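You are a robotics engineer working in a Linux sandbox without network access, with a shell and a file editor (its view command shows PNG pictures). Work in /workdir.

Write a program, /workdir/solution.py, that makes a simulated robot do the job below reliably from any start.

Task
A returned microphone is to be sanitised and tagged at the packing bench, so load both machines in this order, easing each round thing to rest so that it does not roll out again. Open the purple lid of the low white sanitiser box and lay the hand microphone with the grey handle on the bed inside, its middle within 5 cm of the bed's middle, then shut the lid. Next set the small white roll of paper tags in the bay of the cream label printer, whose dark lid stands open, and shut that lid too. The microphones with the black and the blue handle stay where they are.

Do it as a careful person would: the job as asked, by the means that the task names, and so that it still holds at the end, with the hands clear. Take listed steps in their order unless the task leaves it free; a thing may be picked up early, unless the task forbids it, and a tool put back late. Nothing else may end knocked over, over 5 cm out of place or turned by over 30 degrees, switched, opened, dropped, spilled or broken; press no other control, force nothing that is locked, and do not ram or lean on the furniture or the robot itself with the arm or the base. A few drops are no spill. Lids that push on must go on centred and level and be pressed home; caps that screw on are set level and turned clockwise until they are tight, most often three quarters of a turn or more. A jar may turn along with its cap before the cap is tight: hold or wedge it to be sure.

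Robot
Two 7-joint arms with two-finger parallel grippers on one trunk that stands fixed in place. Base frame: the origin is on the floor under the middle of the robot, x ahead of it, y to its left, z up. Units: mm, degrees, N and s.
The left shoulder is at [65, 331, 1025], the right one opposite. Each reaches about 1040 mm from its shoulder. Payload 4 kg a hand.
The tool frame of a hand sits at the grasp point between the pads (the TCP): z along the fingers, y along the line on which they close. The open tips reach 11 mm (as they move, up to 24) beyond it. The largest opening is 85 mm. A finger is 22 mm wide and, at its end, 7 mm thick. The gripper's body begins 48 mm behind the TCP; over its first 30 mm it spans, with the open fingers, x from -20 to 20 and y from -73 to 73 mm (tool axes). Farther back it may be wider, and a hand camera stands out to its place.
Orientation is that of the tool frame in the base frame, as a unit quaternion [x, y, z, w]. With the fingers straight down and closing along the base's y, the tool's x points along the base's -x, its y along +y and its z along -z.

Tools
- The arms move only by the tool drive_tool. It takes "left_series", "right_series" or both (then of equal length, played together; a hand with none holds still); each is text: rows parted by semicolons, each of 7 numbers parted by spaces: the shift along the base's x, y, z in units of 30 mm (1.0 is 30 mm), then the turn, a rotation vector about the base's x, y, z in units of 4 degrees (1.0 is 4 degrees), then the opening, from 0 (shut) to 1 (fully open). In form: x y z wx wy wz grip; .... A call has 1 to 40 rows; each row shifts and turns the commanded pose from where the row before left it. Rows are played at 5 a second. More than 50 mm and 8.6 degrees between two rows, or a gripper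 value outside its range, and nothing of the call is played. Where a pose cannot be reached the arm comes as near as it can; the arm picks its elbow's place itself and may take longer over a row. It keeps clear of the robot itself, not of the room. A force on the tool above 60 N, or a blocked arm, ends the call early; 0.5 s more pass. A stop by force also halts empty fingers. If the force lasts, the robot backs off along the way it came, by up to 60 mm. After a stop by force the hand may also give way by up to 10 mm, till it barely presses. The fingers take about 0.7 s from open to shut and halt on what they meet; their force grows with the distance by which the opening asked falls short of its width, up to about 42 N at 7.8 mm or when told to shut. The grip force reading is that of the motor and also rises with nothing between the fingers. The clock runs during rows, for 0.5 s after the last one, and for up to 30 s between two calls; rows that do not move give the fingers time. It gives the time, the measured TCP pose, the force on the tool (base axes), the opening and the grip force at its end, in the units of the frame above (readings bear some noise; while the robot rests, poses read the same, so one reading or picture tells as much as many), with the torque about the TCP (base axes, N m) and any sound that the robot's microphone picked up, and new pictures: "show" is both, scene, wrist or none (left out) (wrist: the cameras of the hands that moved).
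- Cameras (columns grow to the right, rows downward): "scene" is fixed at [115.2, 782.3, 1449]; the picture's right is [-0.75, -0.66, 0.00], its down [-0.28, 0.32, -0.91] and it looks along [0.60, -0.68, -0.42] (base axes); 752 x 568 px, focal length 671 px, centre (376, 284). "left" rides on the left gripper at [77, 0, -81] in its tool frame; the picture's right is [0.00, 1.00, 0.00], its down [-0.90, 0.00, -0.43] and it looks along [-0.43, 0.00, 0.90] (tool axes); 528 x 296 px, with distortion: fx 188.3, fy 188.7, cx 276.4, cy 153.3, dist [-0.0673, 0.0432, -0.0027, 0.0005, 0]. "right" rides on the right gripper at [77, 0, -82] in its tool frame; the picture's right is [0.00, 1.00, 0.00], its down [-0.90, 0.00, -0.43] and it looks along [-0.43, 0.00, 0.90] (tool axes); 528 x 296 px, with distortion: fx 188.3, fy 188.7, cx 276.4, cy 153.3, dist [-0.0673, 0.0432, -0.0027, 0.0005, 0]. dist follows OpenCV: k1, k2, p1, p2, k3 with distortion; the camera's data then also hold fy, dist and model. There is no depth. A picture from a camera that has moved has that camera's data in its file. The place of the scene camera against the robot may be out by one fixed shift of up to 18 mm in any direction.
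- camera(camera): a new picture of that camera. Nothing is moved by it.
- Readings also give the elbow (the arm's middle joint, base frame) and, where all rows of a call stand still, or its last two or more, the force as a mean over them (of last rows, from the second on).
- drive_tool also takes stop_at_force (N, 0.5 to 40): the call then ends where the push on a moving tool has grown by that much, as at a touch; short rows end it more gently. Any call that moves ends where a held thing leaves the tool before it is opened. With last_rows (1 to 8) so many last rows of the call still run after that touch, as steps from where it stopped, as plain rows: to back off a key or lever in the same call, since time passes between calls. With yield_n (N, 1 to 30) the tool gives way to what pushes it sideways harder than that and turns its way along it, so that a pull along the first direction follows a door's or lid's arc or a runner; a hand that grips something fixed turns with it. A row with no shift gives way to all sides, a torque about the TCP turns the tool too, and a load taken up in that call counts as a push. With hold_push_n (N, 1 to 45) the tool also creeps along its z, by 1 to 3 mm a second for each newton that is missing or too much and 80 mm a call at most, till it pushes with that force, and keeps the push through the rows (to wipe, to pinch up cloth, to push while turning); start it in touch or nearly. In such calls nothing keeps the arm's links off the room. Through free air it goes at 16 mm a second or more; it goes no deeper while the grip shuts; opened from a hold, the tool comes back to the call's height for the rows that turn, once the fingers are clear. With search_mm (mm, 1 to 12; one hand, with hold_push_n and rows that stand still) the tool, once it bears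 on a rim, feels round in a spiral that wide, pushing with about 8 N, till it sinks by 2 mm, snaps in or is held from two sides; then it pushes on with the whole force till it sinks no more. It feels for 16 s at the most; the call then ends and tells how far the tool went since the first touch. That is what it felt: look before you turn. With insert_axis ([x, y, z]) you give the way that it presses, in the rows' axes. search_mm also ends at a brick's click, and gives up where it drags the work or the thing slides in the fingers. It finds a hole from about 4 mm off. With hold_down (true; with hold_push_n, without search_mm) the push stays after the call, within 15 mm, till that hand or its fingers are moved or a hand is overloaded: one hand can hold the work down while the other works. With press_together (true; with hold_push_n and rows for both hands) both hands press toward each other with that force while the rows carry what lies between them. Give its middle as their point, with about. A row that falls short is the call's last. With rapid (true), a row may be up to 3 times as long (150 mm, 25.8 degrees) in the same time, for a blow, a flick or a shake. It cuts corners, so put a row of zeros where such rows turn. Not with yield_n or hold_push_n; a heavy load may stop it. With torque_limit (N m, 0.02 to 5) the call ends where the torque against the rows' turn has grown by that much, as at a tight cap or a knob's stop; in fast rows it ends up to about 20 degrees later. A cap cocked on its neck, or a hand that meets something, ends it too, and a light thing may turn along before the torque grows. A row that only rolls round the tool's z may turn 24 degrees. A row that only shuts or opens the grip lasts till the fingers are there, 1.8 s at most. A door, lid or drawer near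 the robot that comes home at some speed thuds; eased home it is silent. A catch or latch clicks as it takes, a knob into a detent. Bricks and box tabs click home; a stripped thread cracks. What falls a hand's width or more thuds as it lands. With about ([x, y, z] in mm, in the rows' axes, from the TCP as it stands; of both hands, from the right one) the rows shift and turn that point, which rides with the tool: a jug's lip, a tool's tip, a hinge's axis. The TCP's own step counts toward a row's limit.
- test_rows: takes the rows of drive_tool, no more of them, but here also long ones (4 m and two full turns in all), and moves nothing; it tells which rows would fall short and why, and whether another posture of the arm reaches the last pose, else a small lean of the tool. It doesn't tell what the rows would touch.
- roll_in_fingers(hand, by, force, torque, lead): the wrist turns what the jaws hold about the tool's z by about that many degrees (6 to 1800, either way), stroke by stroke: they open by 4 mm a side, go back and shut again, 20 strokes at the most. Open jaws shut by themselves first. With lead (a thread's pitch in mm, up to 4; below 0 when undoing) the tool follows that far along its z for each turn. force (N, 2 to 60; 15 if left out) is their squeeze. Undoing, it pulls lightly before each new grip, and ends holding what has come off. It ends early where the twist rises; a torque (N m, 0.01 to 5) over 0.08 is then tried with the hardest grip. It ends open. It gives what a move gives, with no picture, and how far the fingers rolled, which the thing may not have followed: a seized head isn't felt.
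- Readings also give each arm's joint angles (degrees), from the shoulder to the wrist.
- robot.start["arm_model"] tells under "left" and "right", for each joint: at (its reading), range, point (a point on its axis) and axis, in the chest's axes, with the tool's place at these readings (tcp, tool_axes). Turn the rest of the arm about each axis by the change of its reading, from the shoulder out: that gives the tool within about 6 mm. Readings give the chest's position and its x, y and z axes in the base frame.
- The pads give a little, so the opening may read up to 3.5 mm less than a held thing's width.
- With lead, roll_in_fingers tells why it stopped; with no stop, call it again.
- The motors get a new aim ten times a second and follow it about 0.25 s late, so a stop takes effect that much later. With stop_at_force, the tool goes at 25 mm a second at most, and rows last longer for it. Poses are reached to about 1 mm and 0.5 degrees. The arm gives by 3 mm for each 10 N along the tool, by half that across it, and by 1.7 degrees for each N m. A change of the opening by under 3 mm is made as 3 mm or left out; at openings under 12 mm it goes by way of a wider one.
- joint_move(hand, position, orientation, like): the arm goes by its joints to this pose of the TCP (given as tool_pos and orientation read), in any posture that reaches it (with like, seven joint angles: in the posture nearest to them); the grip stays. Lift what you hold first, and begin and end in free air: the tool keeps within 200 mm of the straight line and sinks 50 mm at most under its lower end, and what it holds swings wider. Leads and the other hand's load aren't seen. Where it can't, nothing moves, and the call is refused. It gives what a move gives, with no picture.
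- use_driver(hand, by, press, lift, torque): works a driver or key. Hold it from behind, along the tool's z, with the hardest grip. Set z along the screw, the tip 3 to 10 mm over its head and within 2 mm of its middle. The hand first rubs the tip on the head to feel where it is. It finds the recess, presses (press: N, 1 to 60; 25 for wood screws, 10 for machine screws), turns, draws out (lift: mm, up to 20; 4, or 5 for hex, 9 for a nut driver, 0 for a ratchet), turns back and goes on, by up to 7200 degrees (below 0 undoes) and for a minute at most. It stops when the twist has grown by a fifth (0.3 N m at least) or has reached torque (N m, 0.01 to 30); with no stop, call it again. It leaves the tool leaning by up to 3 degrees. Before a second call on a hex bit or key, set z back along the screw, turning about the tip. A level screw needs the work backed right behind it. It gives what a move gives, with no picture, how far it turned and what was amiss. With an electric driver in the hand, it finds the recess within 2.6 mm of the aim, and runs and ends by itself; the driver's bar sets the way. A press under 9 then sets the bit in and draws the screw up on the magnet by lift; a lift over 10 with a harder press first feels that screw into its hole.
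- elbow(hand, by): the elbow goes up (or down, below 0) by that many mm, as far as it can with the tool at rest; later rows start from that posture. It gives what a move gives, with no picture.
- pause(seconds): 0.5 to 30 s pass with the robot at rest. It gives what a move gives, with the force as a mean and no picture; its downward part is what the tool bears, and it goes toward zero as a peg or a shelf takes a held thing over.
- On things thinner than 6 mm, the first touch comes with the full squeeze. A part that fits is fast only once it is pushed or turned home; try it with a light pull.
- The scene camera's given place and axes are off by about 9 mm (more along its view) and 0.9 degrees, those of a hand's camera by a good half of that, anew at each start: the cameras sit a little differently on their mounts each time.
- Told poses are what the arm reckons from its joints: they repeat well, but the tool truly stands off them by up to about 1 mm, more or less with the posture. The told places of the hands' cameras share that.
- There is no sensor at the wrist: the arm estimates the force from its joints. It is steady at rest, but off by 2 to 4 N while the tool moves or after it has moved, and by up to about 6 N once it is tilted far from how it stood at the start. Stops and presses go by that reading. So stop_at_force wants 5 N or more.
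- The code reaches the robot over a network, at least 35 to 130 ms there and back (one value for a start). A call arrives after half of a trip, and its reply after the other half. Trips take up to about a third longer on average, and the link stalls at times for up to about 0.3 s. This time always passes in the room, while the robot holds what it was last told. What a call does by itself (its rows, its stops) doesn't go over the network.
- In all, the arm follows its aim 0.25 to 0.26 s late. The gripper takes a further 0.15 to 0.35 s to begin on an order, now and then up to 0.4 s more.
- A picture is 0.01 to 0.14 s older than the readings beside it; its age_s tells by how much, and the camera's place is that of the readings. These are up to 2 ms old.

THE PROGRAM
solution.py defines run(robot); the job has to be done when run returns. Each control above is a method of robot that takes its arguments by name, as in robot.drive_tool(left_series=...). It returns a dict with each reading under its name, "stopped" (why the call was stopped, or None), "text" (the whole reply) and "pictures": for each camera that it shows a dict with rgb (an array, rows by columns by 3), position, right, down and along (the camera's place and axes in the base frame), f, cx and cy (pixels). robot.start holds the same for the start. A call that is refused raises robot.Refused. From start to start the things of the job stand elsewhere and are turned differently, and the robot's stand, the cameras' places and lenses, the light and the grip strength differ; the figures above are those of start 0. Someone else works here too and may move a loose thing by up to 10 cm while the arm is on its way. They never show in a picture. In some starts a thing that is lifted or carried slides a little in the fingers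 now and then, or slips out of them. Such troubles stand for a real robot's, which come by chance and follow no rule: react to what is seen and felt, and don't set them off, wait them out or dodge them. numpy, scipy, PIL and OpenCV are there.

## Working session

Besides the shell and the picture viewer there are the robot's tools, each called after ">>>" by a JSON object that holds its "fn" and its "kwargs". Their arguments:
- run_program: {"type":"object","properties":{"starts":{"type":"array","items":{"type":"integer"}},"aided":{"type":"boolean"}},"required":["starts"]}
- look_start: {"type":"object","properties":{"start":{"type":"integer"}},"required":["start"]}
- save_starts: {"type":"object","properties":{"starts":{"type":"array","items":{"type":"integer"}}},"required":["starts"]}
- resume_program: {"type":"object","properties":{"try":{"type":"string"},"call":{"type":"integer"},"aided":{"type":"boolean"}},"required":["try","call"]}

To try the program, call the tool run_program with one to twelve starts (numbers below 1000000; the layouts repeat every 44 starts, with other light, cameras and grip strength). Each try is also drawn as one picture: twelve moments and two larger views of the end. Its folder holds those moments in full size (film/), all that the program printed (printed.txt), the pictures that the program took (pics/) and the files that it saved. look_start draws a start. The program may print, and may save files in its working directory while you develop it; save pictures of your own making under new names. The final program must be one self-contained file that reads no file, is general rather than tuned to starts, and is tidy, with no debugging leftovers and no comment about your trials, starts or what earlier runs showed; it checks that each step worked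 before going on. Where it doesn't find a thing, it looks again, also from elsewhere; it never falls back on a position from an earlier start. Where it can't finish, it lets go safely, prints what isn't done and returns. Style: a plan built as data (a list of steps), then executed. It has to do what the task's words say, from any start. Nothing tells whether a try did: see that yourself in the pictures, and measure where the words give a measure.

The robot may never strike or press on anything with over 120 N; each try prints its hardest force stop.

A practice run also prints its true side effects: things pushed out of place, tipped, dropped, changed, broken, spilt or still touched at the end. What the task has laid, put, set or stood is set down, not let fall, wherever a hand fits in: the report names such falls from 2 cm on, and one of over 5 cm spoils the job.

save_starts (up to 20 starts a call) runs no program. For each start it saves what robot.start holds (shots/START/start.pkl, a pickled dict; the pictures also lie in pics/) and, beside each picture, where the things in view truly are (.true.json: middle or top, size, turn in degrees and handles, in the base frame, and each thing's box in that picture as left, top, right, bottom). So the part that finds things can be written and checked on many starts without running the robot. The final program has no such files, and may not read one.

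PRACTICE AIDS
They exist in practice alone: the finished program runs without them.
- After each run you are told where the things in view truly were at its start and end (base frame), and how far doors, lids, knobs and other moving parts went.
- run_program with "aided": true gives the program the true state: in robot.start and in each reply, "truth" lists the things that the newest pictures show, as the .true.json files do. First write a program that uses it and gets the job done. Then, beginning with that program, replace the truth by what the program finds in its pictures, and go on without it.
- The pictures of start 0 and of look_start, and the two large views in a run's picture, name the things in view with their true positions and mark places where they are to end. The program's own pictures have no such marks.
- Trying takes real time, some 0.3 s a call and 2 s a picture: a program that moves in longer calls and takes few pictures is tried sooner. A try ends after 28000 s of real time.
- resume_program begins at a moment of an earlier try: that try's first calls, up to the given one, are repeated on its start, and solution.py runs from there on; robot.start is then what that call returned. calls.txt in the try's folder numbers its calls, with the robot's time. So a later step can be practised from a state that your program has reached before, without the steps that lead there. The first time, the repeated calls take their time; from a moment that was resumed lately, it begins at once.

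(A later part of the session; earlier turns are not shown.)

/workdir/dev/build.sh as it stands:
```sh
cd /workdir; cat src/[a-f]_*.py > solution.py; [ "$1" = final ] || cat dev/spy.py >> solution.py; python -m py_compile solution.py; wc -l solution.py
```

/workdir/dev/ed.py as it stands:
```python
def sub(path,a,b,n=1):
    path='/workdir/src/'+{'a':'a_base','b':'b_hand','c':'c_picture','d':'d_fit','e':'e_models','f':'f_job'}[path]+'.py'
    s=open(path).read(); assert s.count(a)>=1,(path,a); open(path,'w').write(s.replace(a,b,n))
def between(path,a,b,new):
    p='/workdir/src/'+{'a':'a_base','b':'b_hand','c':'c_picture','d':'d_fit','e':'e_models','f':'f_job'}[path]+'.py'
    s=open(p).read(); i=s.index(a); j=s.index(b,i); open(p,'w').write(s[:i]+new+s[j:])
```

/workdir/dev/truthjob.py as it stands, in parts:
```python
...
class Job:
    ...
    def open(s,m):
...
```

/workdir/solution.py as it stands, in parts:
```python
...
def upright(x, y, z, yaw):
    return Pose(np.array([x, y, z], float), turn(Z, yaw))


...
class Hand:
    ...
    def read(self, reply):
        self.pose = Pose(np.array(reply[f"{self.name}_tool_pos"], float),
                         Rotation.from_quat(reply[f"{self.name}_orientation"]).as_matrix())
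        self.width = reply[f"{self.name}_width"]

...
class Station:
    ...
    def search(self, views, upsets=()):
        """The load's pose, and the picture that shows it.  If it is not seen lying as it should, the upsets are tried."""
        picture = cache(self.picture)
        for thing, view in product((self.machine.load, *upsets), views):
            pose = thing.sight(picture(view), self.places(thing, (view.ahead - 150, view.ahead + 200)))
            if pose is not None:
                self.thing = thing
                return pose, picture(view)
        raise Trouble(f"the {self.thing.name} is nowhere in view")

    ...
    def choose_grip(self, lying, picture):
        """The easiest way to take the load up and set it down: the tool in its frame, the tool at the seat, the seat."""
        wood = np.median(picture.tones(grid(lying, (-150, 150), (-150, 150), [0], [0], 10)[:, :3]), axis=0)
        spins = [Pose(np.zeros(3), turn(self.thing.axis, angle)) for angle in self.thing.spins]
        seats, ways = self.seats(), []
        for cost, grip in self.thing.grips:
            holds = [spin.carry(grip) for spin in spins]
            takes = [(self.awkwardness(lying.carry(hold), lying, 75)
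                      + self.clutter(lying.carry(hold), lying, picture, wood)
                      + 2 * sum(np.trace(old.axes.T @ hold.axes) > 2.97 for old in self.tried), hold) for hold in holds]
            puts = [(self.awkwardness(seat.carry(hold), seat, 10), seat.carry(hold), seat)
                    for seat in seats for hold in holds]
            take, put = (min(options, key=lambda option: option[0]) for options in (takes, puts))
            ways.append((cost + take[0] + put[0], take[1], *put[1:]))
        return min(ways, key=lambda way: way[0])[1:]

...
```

```bash
cd /workdir && sed -n 19,100p runs/020_start93/log.txt | grep -v withdraw | cut -c1-170; echo; grep -B16 -A3 "met something" runs/020_start140/log.txt | cut -c1-190; grep tumble runs/020_start96/log.txt | head -7 | cut -c1-150
```

```text
   sight at 431.9 349.2 895.0 yaw 44 tilt 0 ERR 3.6 1.0 0.0 yaw 0 true tilt 0 T0 cpu 1.1 | 1.00(432 349 895) 0.40(448 466 895) 0.39(615 360 895) 0.34(428 466 895)
Could UPSET (30.6,)
   grip hold -1.5 2.5 15.0 take lean 20 hd -60 cost 2.4 put lean 20 hd -50 cost 2.0 cpu 0.1
#21 t46 ld upset.bring.take p 369.6 321.0 1030.1 F -0 0 -2 w 85.1 0 j -13 -11 -6 123 -12 50 29 el -22 316 1437  
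#22 t47 ld upset.bring.take p 405.9 356.0 979.3 F -1 0 -1 w 80.4 0 j -14 -1 -2 125 -15 40 38 el 49 333 1445  
#24 pic 6 left bring.take.follow
   follow 1.00 1.00 1.00 moved 2.8 at 429.2 348.6 895.0 yaw 44 tilt 0 ERR 1.3 2.5 -0.0 yaw 0 true tilt 0
#25 t52 ld bring.take.reach p 427.2 349.0 908.9 F 1 -1 0 w 80.4 0 j -14 9 -4 130 -20 24 43 el 125 351 1440  
#27 pic 7 left bring.take.follow
   follow 1.00 1.00 1.00 moved 1.1 at 430.2 349.1 895.0 yaw 44 tilt 0 ERR 2.3 2.1 -0.0 yaw 0 true tilt 0
#28 t54 ld take.clasp.grip p 427.1 348.9 908.4 F 0 -0 1 w 61.6 35 j -14 9 -4 131 -20 23 43 el 125 351 1440  
#29 t56 ld upset.bring.put p 427.1 348.9 950.1 F 2 -1 2 w 49.2 0 j -12 4 -2 126 -16 33 38 el 89 342 1444 stopped in row 5 (left hand): the held thing left the tool; the c
Could not upset: it slipped out of the left hand.
#36 t67 ld upset.search p 488.5 245.5 1128.7 F -1 0 2 w 85.1 0 j -2 12 -37 86 32 80 -83 el 141 339 1438  
#38 pic 8 left upset.search
   sight at 431.9 350.2 895.0 yaw 44 tilt 0 ERR 3.6 1.0 0.0 yaw 0 true tilt 0 T0 cpu 1.0 | 0.96(432 350 895) 0.50(434 537 902) 0.44(429 465 895) 0.31(630 375 895)
Could UPSET (30.6,)
   grip hold -2.5 1.5 15.0 take lean 20 hd -30 cost 2.4 put lean 20 hd -50 cost 2.0 cpu 0.1
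#39 t71 ld upset.bring.take p 367.3 308.4 1030.0 F -0 1 1 w 85.1 0 j -10 -12 -18 123 5 50 -25 el -27 320 1436  
#40 t72 ld upset.bring.take p 403.4 343.8 980.2 F -2 -2 0 w 80.4 0 j -13 -3 -14 126 8 37 -22 el 38 331 1445  
#42 pic 9 left bring.take.follow
   follow 1.00 1.00 1.00 moved 2.6 at 429.3 350.0 895.0 yaw 44 tilt 0 ERR 1.6 2.6 -0.0 yaw 0 true tilt 0
#43 t76 ld bring.take.reach p 426.3 349.4 909.5 F -1 -1 2 w 80.4 0 j -10 9 -12 132 20 21 -34 el 121 346 1441  
#45 pic 10 left bring.take.follow
   follow 1.00 1.00 1.00 moved 1.1 at 429.5 351.0 895.0 yaw 44 tilt 0 ERR 2.4 3.2 -0.0 yaw 0 true tilt 0
#46 t79 ld take.clasp.grip p 426.2 349.7 910.3 F -1 -2 2 w 61.6 35 j -10 9 -12 132 20 21 -34 el 120 346 1441  
#47 t81 ld upset.bring.put p 425.7 349.5 1003.4 F -0 1 0 w 49.2 0 j -13 -2 -14 120 7 42 -20 el 45 332 1445 stopped in row 10 (left hand): the held thing left the tool; th
Could not upset: it slipped out of the left hand.
#54 t91 ld upset.search p 489.3 245.4 1129.6 F -1 0 1 w 85.1 0 j -1 12 -36 86 32 81 -83 el 143 338 1437  
#56 pic 11 left upset.search
   sight at 430.0 346.5 895.0 yaw 44 tilt 0 ERR 3.2 0.4 0.0 yaw 0 true tilt 0 T0 cpu 1.1 | 0.99(430 347 895) 0.40(341 236 898) 0.37(450 469 895) 0.35(426 467 895)
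Could UPSET (30.6,)
   grip hold -2.7 1.0 15.0 take lean 20 hd -20 cost 2.4 put lean 20 hd -50 cost 2.0 cpu 0.1
#57 t95 ld upset.bring.take p 367.6 300.5 1031.4 F -2 0 0 w 85.1 0 j -13 -10 -26 121 10 52 -43 el -16 318 1438  
#58 t97 ld upset.bring.take p 403.8 335.6 981.1 F -1 0 0 w 80.4 0 j -16 -1 -24 125 16 40 -43 el 47 332 1445  
#60 pic 12 left bring.take.follow
   follow 1.00 1.00 1.00 moved 3.0 at 427.0 346.3 895.0 yaw 44 tilt 0 ERR 0.9 2.4 -0.0 yaw 0 true tilt 0
#61 t101 ld bring.take.reach p 423.9 345.6 910.6 F -2 -1 -0 w 80.4 0 j -12 10 -20 130 32 26 -59 el 127 350 1440  
#63 pic 13 left bring.take.follow
   follow 0.00 0.00 0.26 moved 0.4 None true [([392.0, 275.0, 895.0], 34.0, 0)]
Could not upset: the tag roll is no longer where it was seen.
Not done: upset; see that the tag roll lies the right way up; set the tag roll in the bay.

   spot printer 0.96 797.7 539.2 45.0 102.2 ERR -1.3 -4.8 0.0 2.2 cpu 0.4
#12 t31 ld locate p 688.2 410.0 1073.0 F -1 -0 0 w 85.2 0 j -2 49 -22 33 41 102 -119 el 377 344 1301  
#14 pic 3 left locate
#15 t38 ld locate p 673.5 459.2 1073.4 F 0 -1 0 w 85.2 0 j -50 46 -70 64 36 71 18 el 245 565 1321  
#17 pic 4 left locate
   calibrated 799.1 541.8 45.0 100.4 ERR 0.1 -2.2 0.0 0.4 mount -1.05 -1.04 1.94 0.34 0.03 0.02
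#18 t42 ld upset.search p 495.2 236.8 1127.7 F -1 0 0 w 85.2 0 j -8 16 -50 84 38 84 -89 el 169 353 1431  
#20 pic 5 left upset.search
   sight at 532.1 231.9 895.0 yaw 45 tilt 0 ERR -2.1 -0.8 0.0 yaw 0 true tilt 0 T0 cpu 1.1 | 1.00(532 232 895) 0.38(424 461 895) 0.31(450 487 895) 0.27(371 506 895)
Could UPSET (30.6,)
   grip hold -1.5 2.5 15.0 take lean 20 hd -60 cost 2.1 put lean 20 hd -50 cost 2.1 cpu 0.1
#21 t46 ld upset.bring.take p 469.6 203.7 1031.0 F -0 -0 0 w 85.2 0 j -42 15 -72 107 24 51 -24 el 132 407 1432  
#22 t48 ld upset.bring.take p 504.4 237.9 980.5 F -2 -1 1 w 80.4 0 j -37 22 -63 109 32 44 -25 el 178 432 1416  
#24 pic 6 left bring.take.follow
   follow 1.00 1.00 1.00 moved 0.6 at 531.7 231.6 895.0 yaw 45 tilt 0 ERR -2.7 -0.8 0.0 yaw 0 true tilt 0
#25 t52 ld bring.take.reach p 525.1 233.5 925.4 F -2 -0 3 w 80.4 0 j -28 28 -54 111 42 37 -34 el 230 429 1397 stopped in row 9 (left hand): the force on the tool changed by as much as w 
Could not upset: the fingers met something on the way down.
#26 t54 ld withdraw.let_go.grip p 525.2 233.5 924.0 F -1 1 1 w 85.2 0 j -28 29 -54 111 42 37 -34 el 230 431 1396  
#27 t55 ld withdraw.let_go p 507.7 237.8 970.8 F -2 -1 -1 w 85.2 0 j -36 24 -62 110 34 42 -27 el 186 433 1413  
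#28 t59 ld withdraw p 419.7 250.7 1198.6 F 0 -1 0 w 85.2 0 j -116 27 -162 120 57 53 -67 el -38 490 1402  
#37 t74 ld upset.tumble p 483.2 304.3 967.7 F -1 -2 1 w 80.4 0 j -84 54 -86 131 42 11 24 el 85 668 1275  
#38 t78 ld upset.tumble.reach p 512.6 276.2 903.4 F -1 0 -0 w 80.4 0 j -67 52 -64 132 44 -8 25 el 180 634 1290  
#39 t79 ld tumble.clasp.grip p 512.6 276.4 903.8 F -1 1 1 w 62.1 41 j -67 52 -64 132 44 -8 25 el 180 634 1290  
#40 t85 ld upset.tumble p 528.7 261.5 930.5 F 0 0 -1 w 62.1 41 j 3 57 -40 57 39 111 9 el 411 319 1257  
#41 t86 ld upset.tumble p 529.0 261.3 926.0 F 0 0 -0 w 62.1 41 j 3 57 -39 57 39 110 9 el 412 319 1255 stopped in row 6 (left hand): the force on the t
#42 t88 ld upset.tumble.grip p 528.9 261.3 926.0 F 0 0 -1 w 80.7 0 j 3 57 -39 57 39 110 9 el 412 319 1255  
#43 t89 ld tumble.let_go.grip p 529.0 261.4 926.1 F 0 0 -1 w 84.9 0 j 3 57 -40 57 39 110 9 el 412 321 1256  
```

```bash
cd /workdir && grep -A14 "met something" runs/020_start140/log.txt | grep sight | cut -c1-120; cat > /tmp/e.py <<'EOF'
exec(open('dev/ed.py').read())
sub('f','''"""The load's pose, and the picture that shows it.  If it is not seen lying as it should, the upsets are tried."""''',
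'''"""The load's pose, and the picture that shows it.  The upsets are looked for if it is not seen upright."""''')
sub('f','''"""The easiest way to take the load up and set it down: the tool in its frame, the tool at the seat, the seat."""''',
'''"""The easiest way to move the load: the hold in the load's frame, the tool's pose at a seat, that seat."""''')
EOF
python /tmp/e.py; sh dev/build.sh final; awk 'length>120{print FILENAME": "FNR": "length}' solution.py
python - <<'EOF'
import ast,re,collections
s=open('/workdir/solution.py').read(); t=ast.parse(s)
names=collections.Counter(re.findall(r'[A-Za-z_]\w*',s))
for n in ast.walk(t):
    c=[]
    if isinstance(n,(ast.FunctionDef,ast.ClassDef)): c=[n.name]
    elif isinstance(n,ast.Name) and isinstance(n.ctx,ast.Store): c=[n.id]
    elif isinstance(n,ast.alias): c=[n.asname or n.name]
    elif isinstance(n,ast.Attribute) and isinstance(n.ctx,ast.Store): c=[n.attr]
    for x in c:
        if names[x]<2: print('unused',x)
EOF
sed -n '/the work at a machine/,$p' solution.py | sed -n '150,400p'
```

```text
   sight at 553.0 296.0 895.0 yaw 45 tilt 0 ERR -2.8 -1.4 0.0 yaw 0 true tilt 0 T0 cpu 1.0 | 1.00(553 296 895) 0.33(418 
1051 solution.py
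unused run
            stray = self.thing.sight(self.look(), self.places(self.thing, (-260, 0)))
            if stray is not None and np.linalg.norm(stray.at - self.seats()[0].at) > 45:
                raise Trouble(f"the {self.thing.name} has left its seat")
            if self.angle < SHUT:
                return
        raise Trouble(f"the lid stands at {self.angle:.0f} degrees")

    # ---- the load

    def seats(self):
        """The poses in which the load may rest in the machine or, if it has fallen over, on the turning place."""
        place, yaws = (TURNING_PLACE, (90, -90)) if self.thing.tumbles else (self.machine.seat, self.machine.seatings)
        return [self.pose.carry(upright(*(place + self.thing.rest * Z), yaw)) for yaw in yaws]

    def misfit(self, pose, goal):
        """The turn that brings the load's axis from one pose into line with another."""
        return swing(pose.axes @ self.thing.axis, goal.axes @ self.thing.axis)

    def is_seated(self, pose):
        distance, angle = self.machine.leeway
        return any(np.linalg.norm(pose.at - seat.at) < distance and np.linalg.norm(self.misfit(pose, seat)) < angle
                   for seat in self.seats())

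    def places(self, thing, xs):
        """The places where a thing may lie within that span of the machine's x."""
        return np.vstack([grid(self.pose, np.clip(floor.xs, *xs), floor.ys, [floor.height + thing.rest], thing.yaws, 6)
                          for floor in self.machine.floors])

    def search(self, views, upsets=()):
        """The load's pose, and the picture that shows it.  The upsets are looked for if it is not seen upright."""
        picture = cache(self.picture)
        for thing, view in product((self.machine.load, *upsets), views):
            pose = thing.sight(picture(view), self.places(thing, (view.ahead - 150, view.ahead + 200)))
            if pose is not None:
                self.thing = thing
                return pose, picture(view)
        raise Trouble(f"the {self.thing.name} is nowhere in view")

    def awkwardness(self, tool, lying, rise):
        """A cost for holding the lying load so, and raising it: for reach, the floor and the open lid."""
        half = self.thing.width / 2 + FINGER_THICKNESS
        tips = tool.place(list(product((-FINGER_HALF_WIDTH, FINGER_HALF_WIDTH), (-half, half),
                                       [fingertip(self.thing.width)])))
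        too_deep = lying.at[2] - self.thing.rest + 1.5 - tips[:, 2].min()
        corners = self.machine.lid_frame(self.pose, self.angle).local(tool.place(HAND_CORNERS))
        in_lid = corners[corners[:, 0] > -self.machine.depth - 50, 2].max(initial=-99) + 18
        winding = abs(wrap(tool.yaw - bearing(tool.at - self.hand.shoulder)))
        lean = np.degrees(np.arccos(min(-tool.axes[2, 2], 1)))
        strain = max(self.hand.strain(tool), self.hand.strain(tool.shifted(rise * Z)))
        return (0.6 * strain + 10 * max(too_deep, 0) + max(in_lid, 0)
                + 0.02 * winding + 0.2 * max(winding - 110, 0) + 0.1 * lean)

    def clutter(self, tool, lying, picture, wood):
        """A cost for fingers that come down on something other than bare bench."""
        ys = self.thing.width / 2 + np.array([12, 18, 26])
        spots = tool.place(list(product((-13, 0, 13), [*ys, *-ys], [fingertip(self.thing.width)])))
        spots[:, 2] = lying.at[2]
        return 3 * np.sum(np.linalg.norm(picture.tones(spots)[:, 1:] - wood[1:], axis=1) > 0.25)

    def choose_grip(self, lying, picture):
        """The easiest way to move the load: the hold in the load's frame, the tool's pose at a seat, that seat."""
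        wood = np.median(picture.tones(grid(lying, (-150, 150), (-150, 150), [0], [0], 10)[:, :3]), axis=0)
        spins = [Pose(np.zeros(3), turn(self.thing.axis, angle)) for angle in self.thing.spins]
        seats, ways = self.seats(), []
        for cost, grip in self.thing.grips:
            holds = [spin.carry(grip) for spin in spins]
            takes = [(self.awkwardness(lying.carry(hold), lying, 75)
                      + self.clutter(lying.carry(hold), lying, picture, wood)
                      + 2 * sum(np.trace(old.axes.T @ hold.axes) > 2.97 for old in self.tried), hold) for hold in holds]
            puts = [(self.awkwardness(seat.carry(hold), seat, 10), seat.carry(hold), seat)
                    for seat in seats for hold in holds]
            take, put = (min(options, key=lambda option: option[0]) for options in (takes, puts))
            ways.append((cost + take[0] + put[0], take[1], *put[1:]))
        return min(ways, key=lambda way: way[0])[1:]

    def follow(self, lying):
        """Where the load lies now, and whether it has stayed where it was."""
        heights = [BENCH + floor.height + self.thing.rest for floor in self.machine.floors]
        seen = self.thing.follow(self.hand.picture(), lying, heights)
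        if seen is None:
            raise Trouble(f"the {self.thing.name} is no longer where it was seen")
        return seen, np.linalg.norm(seen.at - lying.at) + np.linalg.norm(self.misfit(seen, lying)) / 2 < 5

    def reach(self, *poses):
        """Bring the open fingers round the load, feeling for anything in their way."""
        self.hand.move(*poses, speed=SLOW, touch=10)
        if np.linalg.norm(self.hand.pose.at - poses[-1].at) > 6:
            raise Trouble("the fingers met something on the way down")

    def clasp(self):
        hand, width = self.hand, self.thing.width
        hand.grip(width - 12)
        if not -6 < hand.width - width < 5:
            raise Trouble(f"the fingers shut to {hand.width:.0f} mm")
        hand.taken_at = hand.pose

    def take(self, lying, hold):
        """Come down round the load, looking on the way, and grip it.  Gives its pose."""
        hand = self.hand
        hand.move(lying.carry(hold).backed(75).shifted(self.pose.axes @ [-50, 0, 50]))
        for _ in range(5):
            hand.move(lying.carry(hold).backed(75), speed=CARRY, opening=self.thing.width + 19)
            lying, still = self.follow(lying)
            if not still:
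                continue
            self.reach(lying.carry(hold).backed(50), lying.carry(hold))
            lying, still = self.follow(lying)
            if still:
                self.clasp()
                return lying
            hand.move(hand.aim.backed(75), speed=SLOW)
        raise Trouble(f"the {self.thing.name} does not lie still")

    def put(self, lying, release, seat):
        """Carry the load over its seat, see how it sits in the fingers, and lower it till it rests."""
        hand = self.hand
        held = hand.pose.inverse().carry(lying)
        level = BENCH + self.machine.seat[2] + self.thing.rest + 33  # of its middle, clear of the deck
        over = release.shifted((level - seat.at[2]) * Z)
        hand.move(hand.aim.shifted(max(level - lying.at[2], 30) * Z), speed=SLOW)
        hand.move(over.shifted(-60 * self.pose.axes[:, 0]), over, speed=CARRY)
        seen = self.thing.follow(hand.picture(), hand.pose.carry(held))
        if seen is not None:
            held = hand.pose.inverse().carry(seen)
        axes = turn(self.misfit(release.carry(held), seat), 1) @ release.axes
        foot = tool_pose(seat.at, axes, held.place(-self.thing.rest * Z))  # it rolls back onto the side it lay on
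        release = foot.at_height(tool_pose(seat.at, axes, held.at).at[2])
        hand.move(release.shifted(28 * Z), release.shifted(18 * Z), speed=SLOW, touch=10)
        hand.move(release.shifted(-15 * Z), speed=CREEP, touch=5)
        if hand.pose.at[2] > release.at[2] + 14:
            raise Trouble(f"the {self.thing.name} met something above its seat")
        hand.let_go()

    def bring(self, lying, picture):
        """Take the load from where the picture shows it and set it on its seat."""
        hold, release, seat = self.choose_grip(lying, picture)
        self.tried.append(hold)
        self.put(self.take(lying, hold), release, seat)

    def load(self):
        lying, picture = self.search(ALL_VIEWS)
        if self.is_seated(lying):
            return
        self.bring(lying, picture)
        if not self.is_seated(self.search(DECK_VIEWS)[0]):
            raise Trouble(f"the {self.thing.name} does not lie in its seat")

    # ---- a load that has fallen over

    def tumble(self):
        """Turn the load over on the turning place, a quarter turn with each grip."""
        hand, width = self.hand, self.thing.width
        start, end, aloft = 55, -35, 50  # the hand's tilts, and the height of the load's middle between them

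        def tool(height, tilt):
            axes = pointing(self.pose.yaw - 90 * hand.side, tilt)
            return tool_pose(self.pose.place(TURNING_PLACE + height * Z), axes, (fingertip(width) - 3) * Z)

        hand.move(tool(aloft, start).backed(50), opening=width + 19)
        for before, after in zip((self.thing.rest, *self.thing.tumbles), self.thing.tumbles):
            self.reach(tool(before, start))
            self.clasp()
            hand.move(tool(aloft, start), tool(aloft, end), tool(after + 8, end), speed=SLOW)
            hand.move(tool(after - 8, end), speed=CREEP, touch=5)
            hand.taken_at = None
            hand.grip(width + 19)
        hand.let_go()

    def right_load(self):
        """See that the load lies the right way up; if it has fallen over, turn it back."""
        for _ in range(3):
            lying, picture = self.search(ALL_VIEWS, self.machine.upsets)
            if not self.thing.tumbles:
                return
            self.bring(lying, picture)
            self.tumble()
        raise Trouble(f"the {self.thing.name} has not come to lie the right way up")


# -------------------------------------------------------------------- the plan

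class Step(NamedTuple):
    words: str
    machine: Machine
    action: Callable
    tries: int = 3
    back: int = 0  # how many earlier steps are done again after a failure


PLAN = [
    Step("raise the hands to look", SANITISER, Station.get_ready),
    Step("find the sanitiser", SANITISER, Station.locate),
    Step("open the sanitiser's lid", SANITISER, Station.open_lid),
    Step("lay the grey microphone on the bed", SANITISER, Station.load, tries=9),
    Step("shut the sanitiser's lid", SANITISER, Station.shut_lid, back=2),
    Step("draw the hand clear of the sanitiser", SANITISER, Station.leave),
    Step("find the printer", PRINTER, Station.locate),
    Step("see that the printer's lid is open", PRINTER, Station.open_lid),
    Step("see that the tag roll lies the right way up", PRINTER, Station.right_load, tries=6),
    Step("set the tag roll in the bay", PRINTER, Station.load, tries=9, back=1),
    Step("shut the printer's lid", PRINTER, Station.shut_lid, back=3),
    Step("draw the hand clear of the printer", PRINTER, Station.leave),
]


def run(robot):
    hands = [Hand(robot, "left"), Hand(robot, "right")]
    stations = {machine: Station(machine, hands) for machine in (SANITISER, PRINTER)}
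    tries_left = [step.tries for step in PLAN]
    index = 0
    while index < len(PLAN):
        step = PLAN[index]
        try:
            step.action(stations[step.machine])
        except Trouble as trouble:
            print(f"Could not {step.words}: {trouble}.")
            for hand in hands:
                hand.withdraw()
            tries_left[index] -= 1
            if not tries_left[index]:
                print("Not done: " + "; ".join(step.words for step in PLAN[index:]) + ".")
                return
            index -= step.back
        else:
            index += 1
    print("Both machines are loaded and shut.")
```

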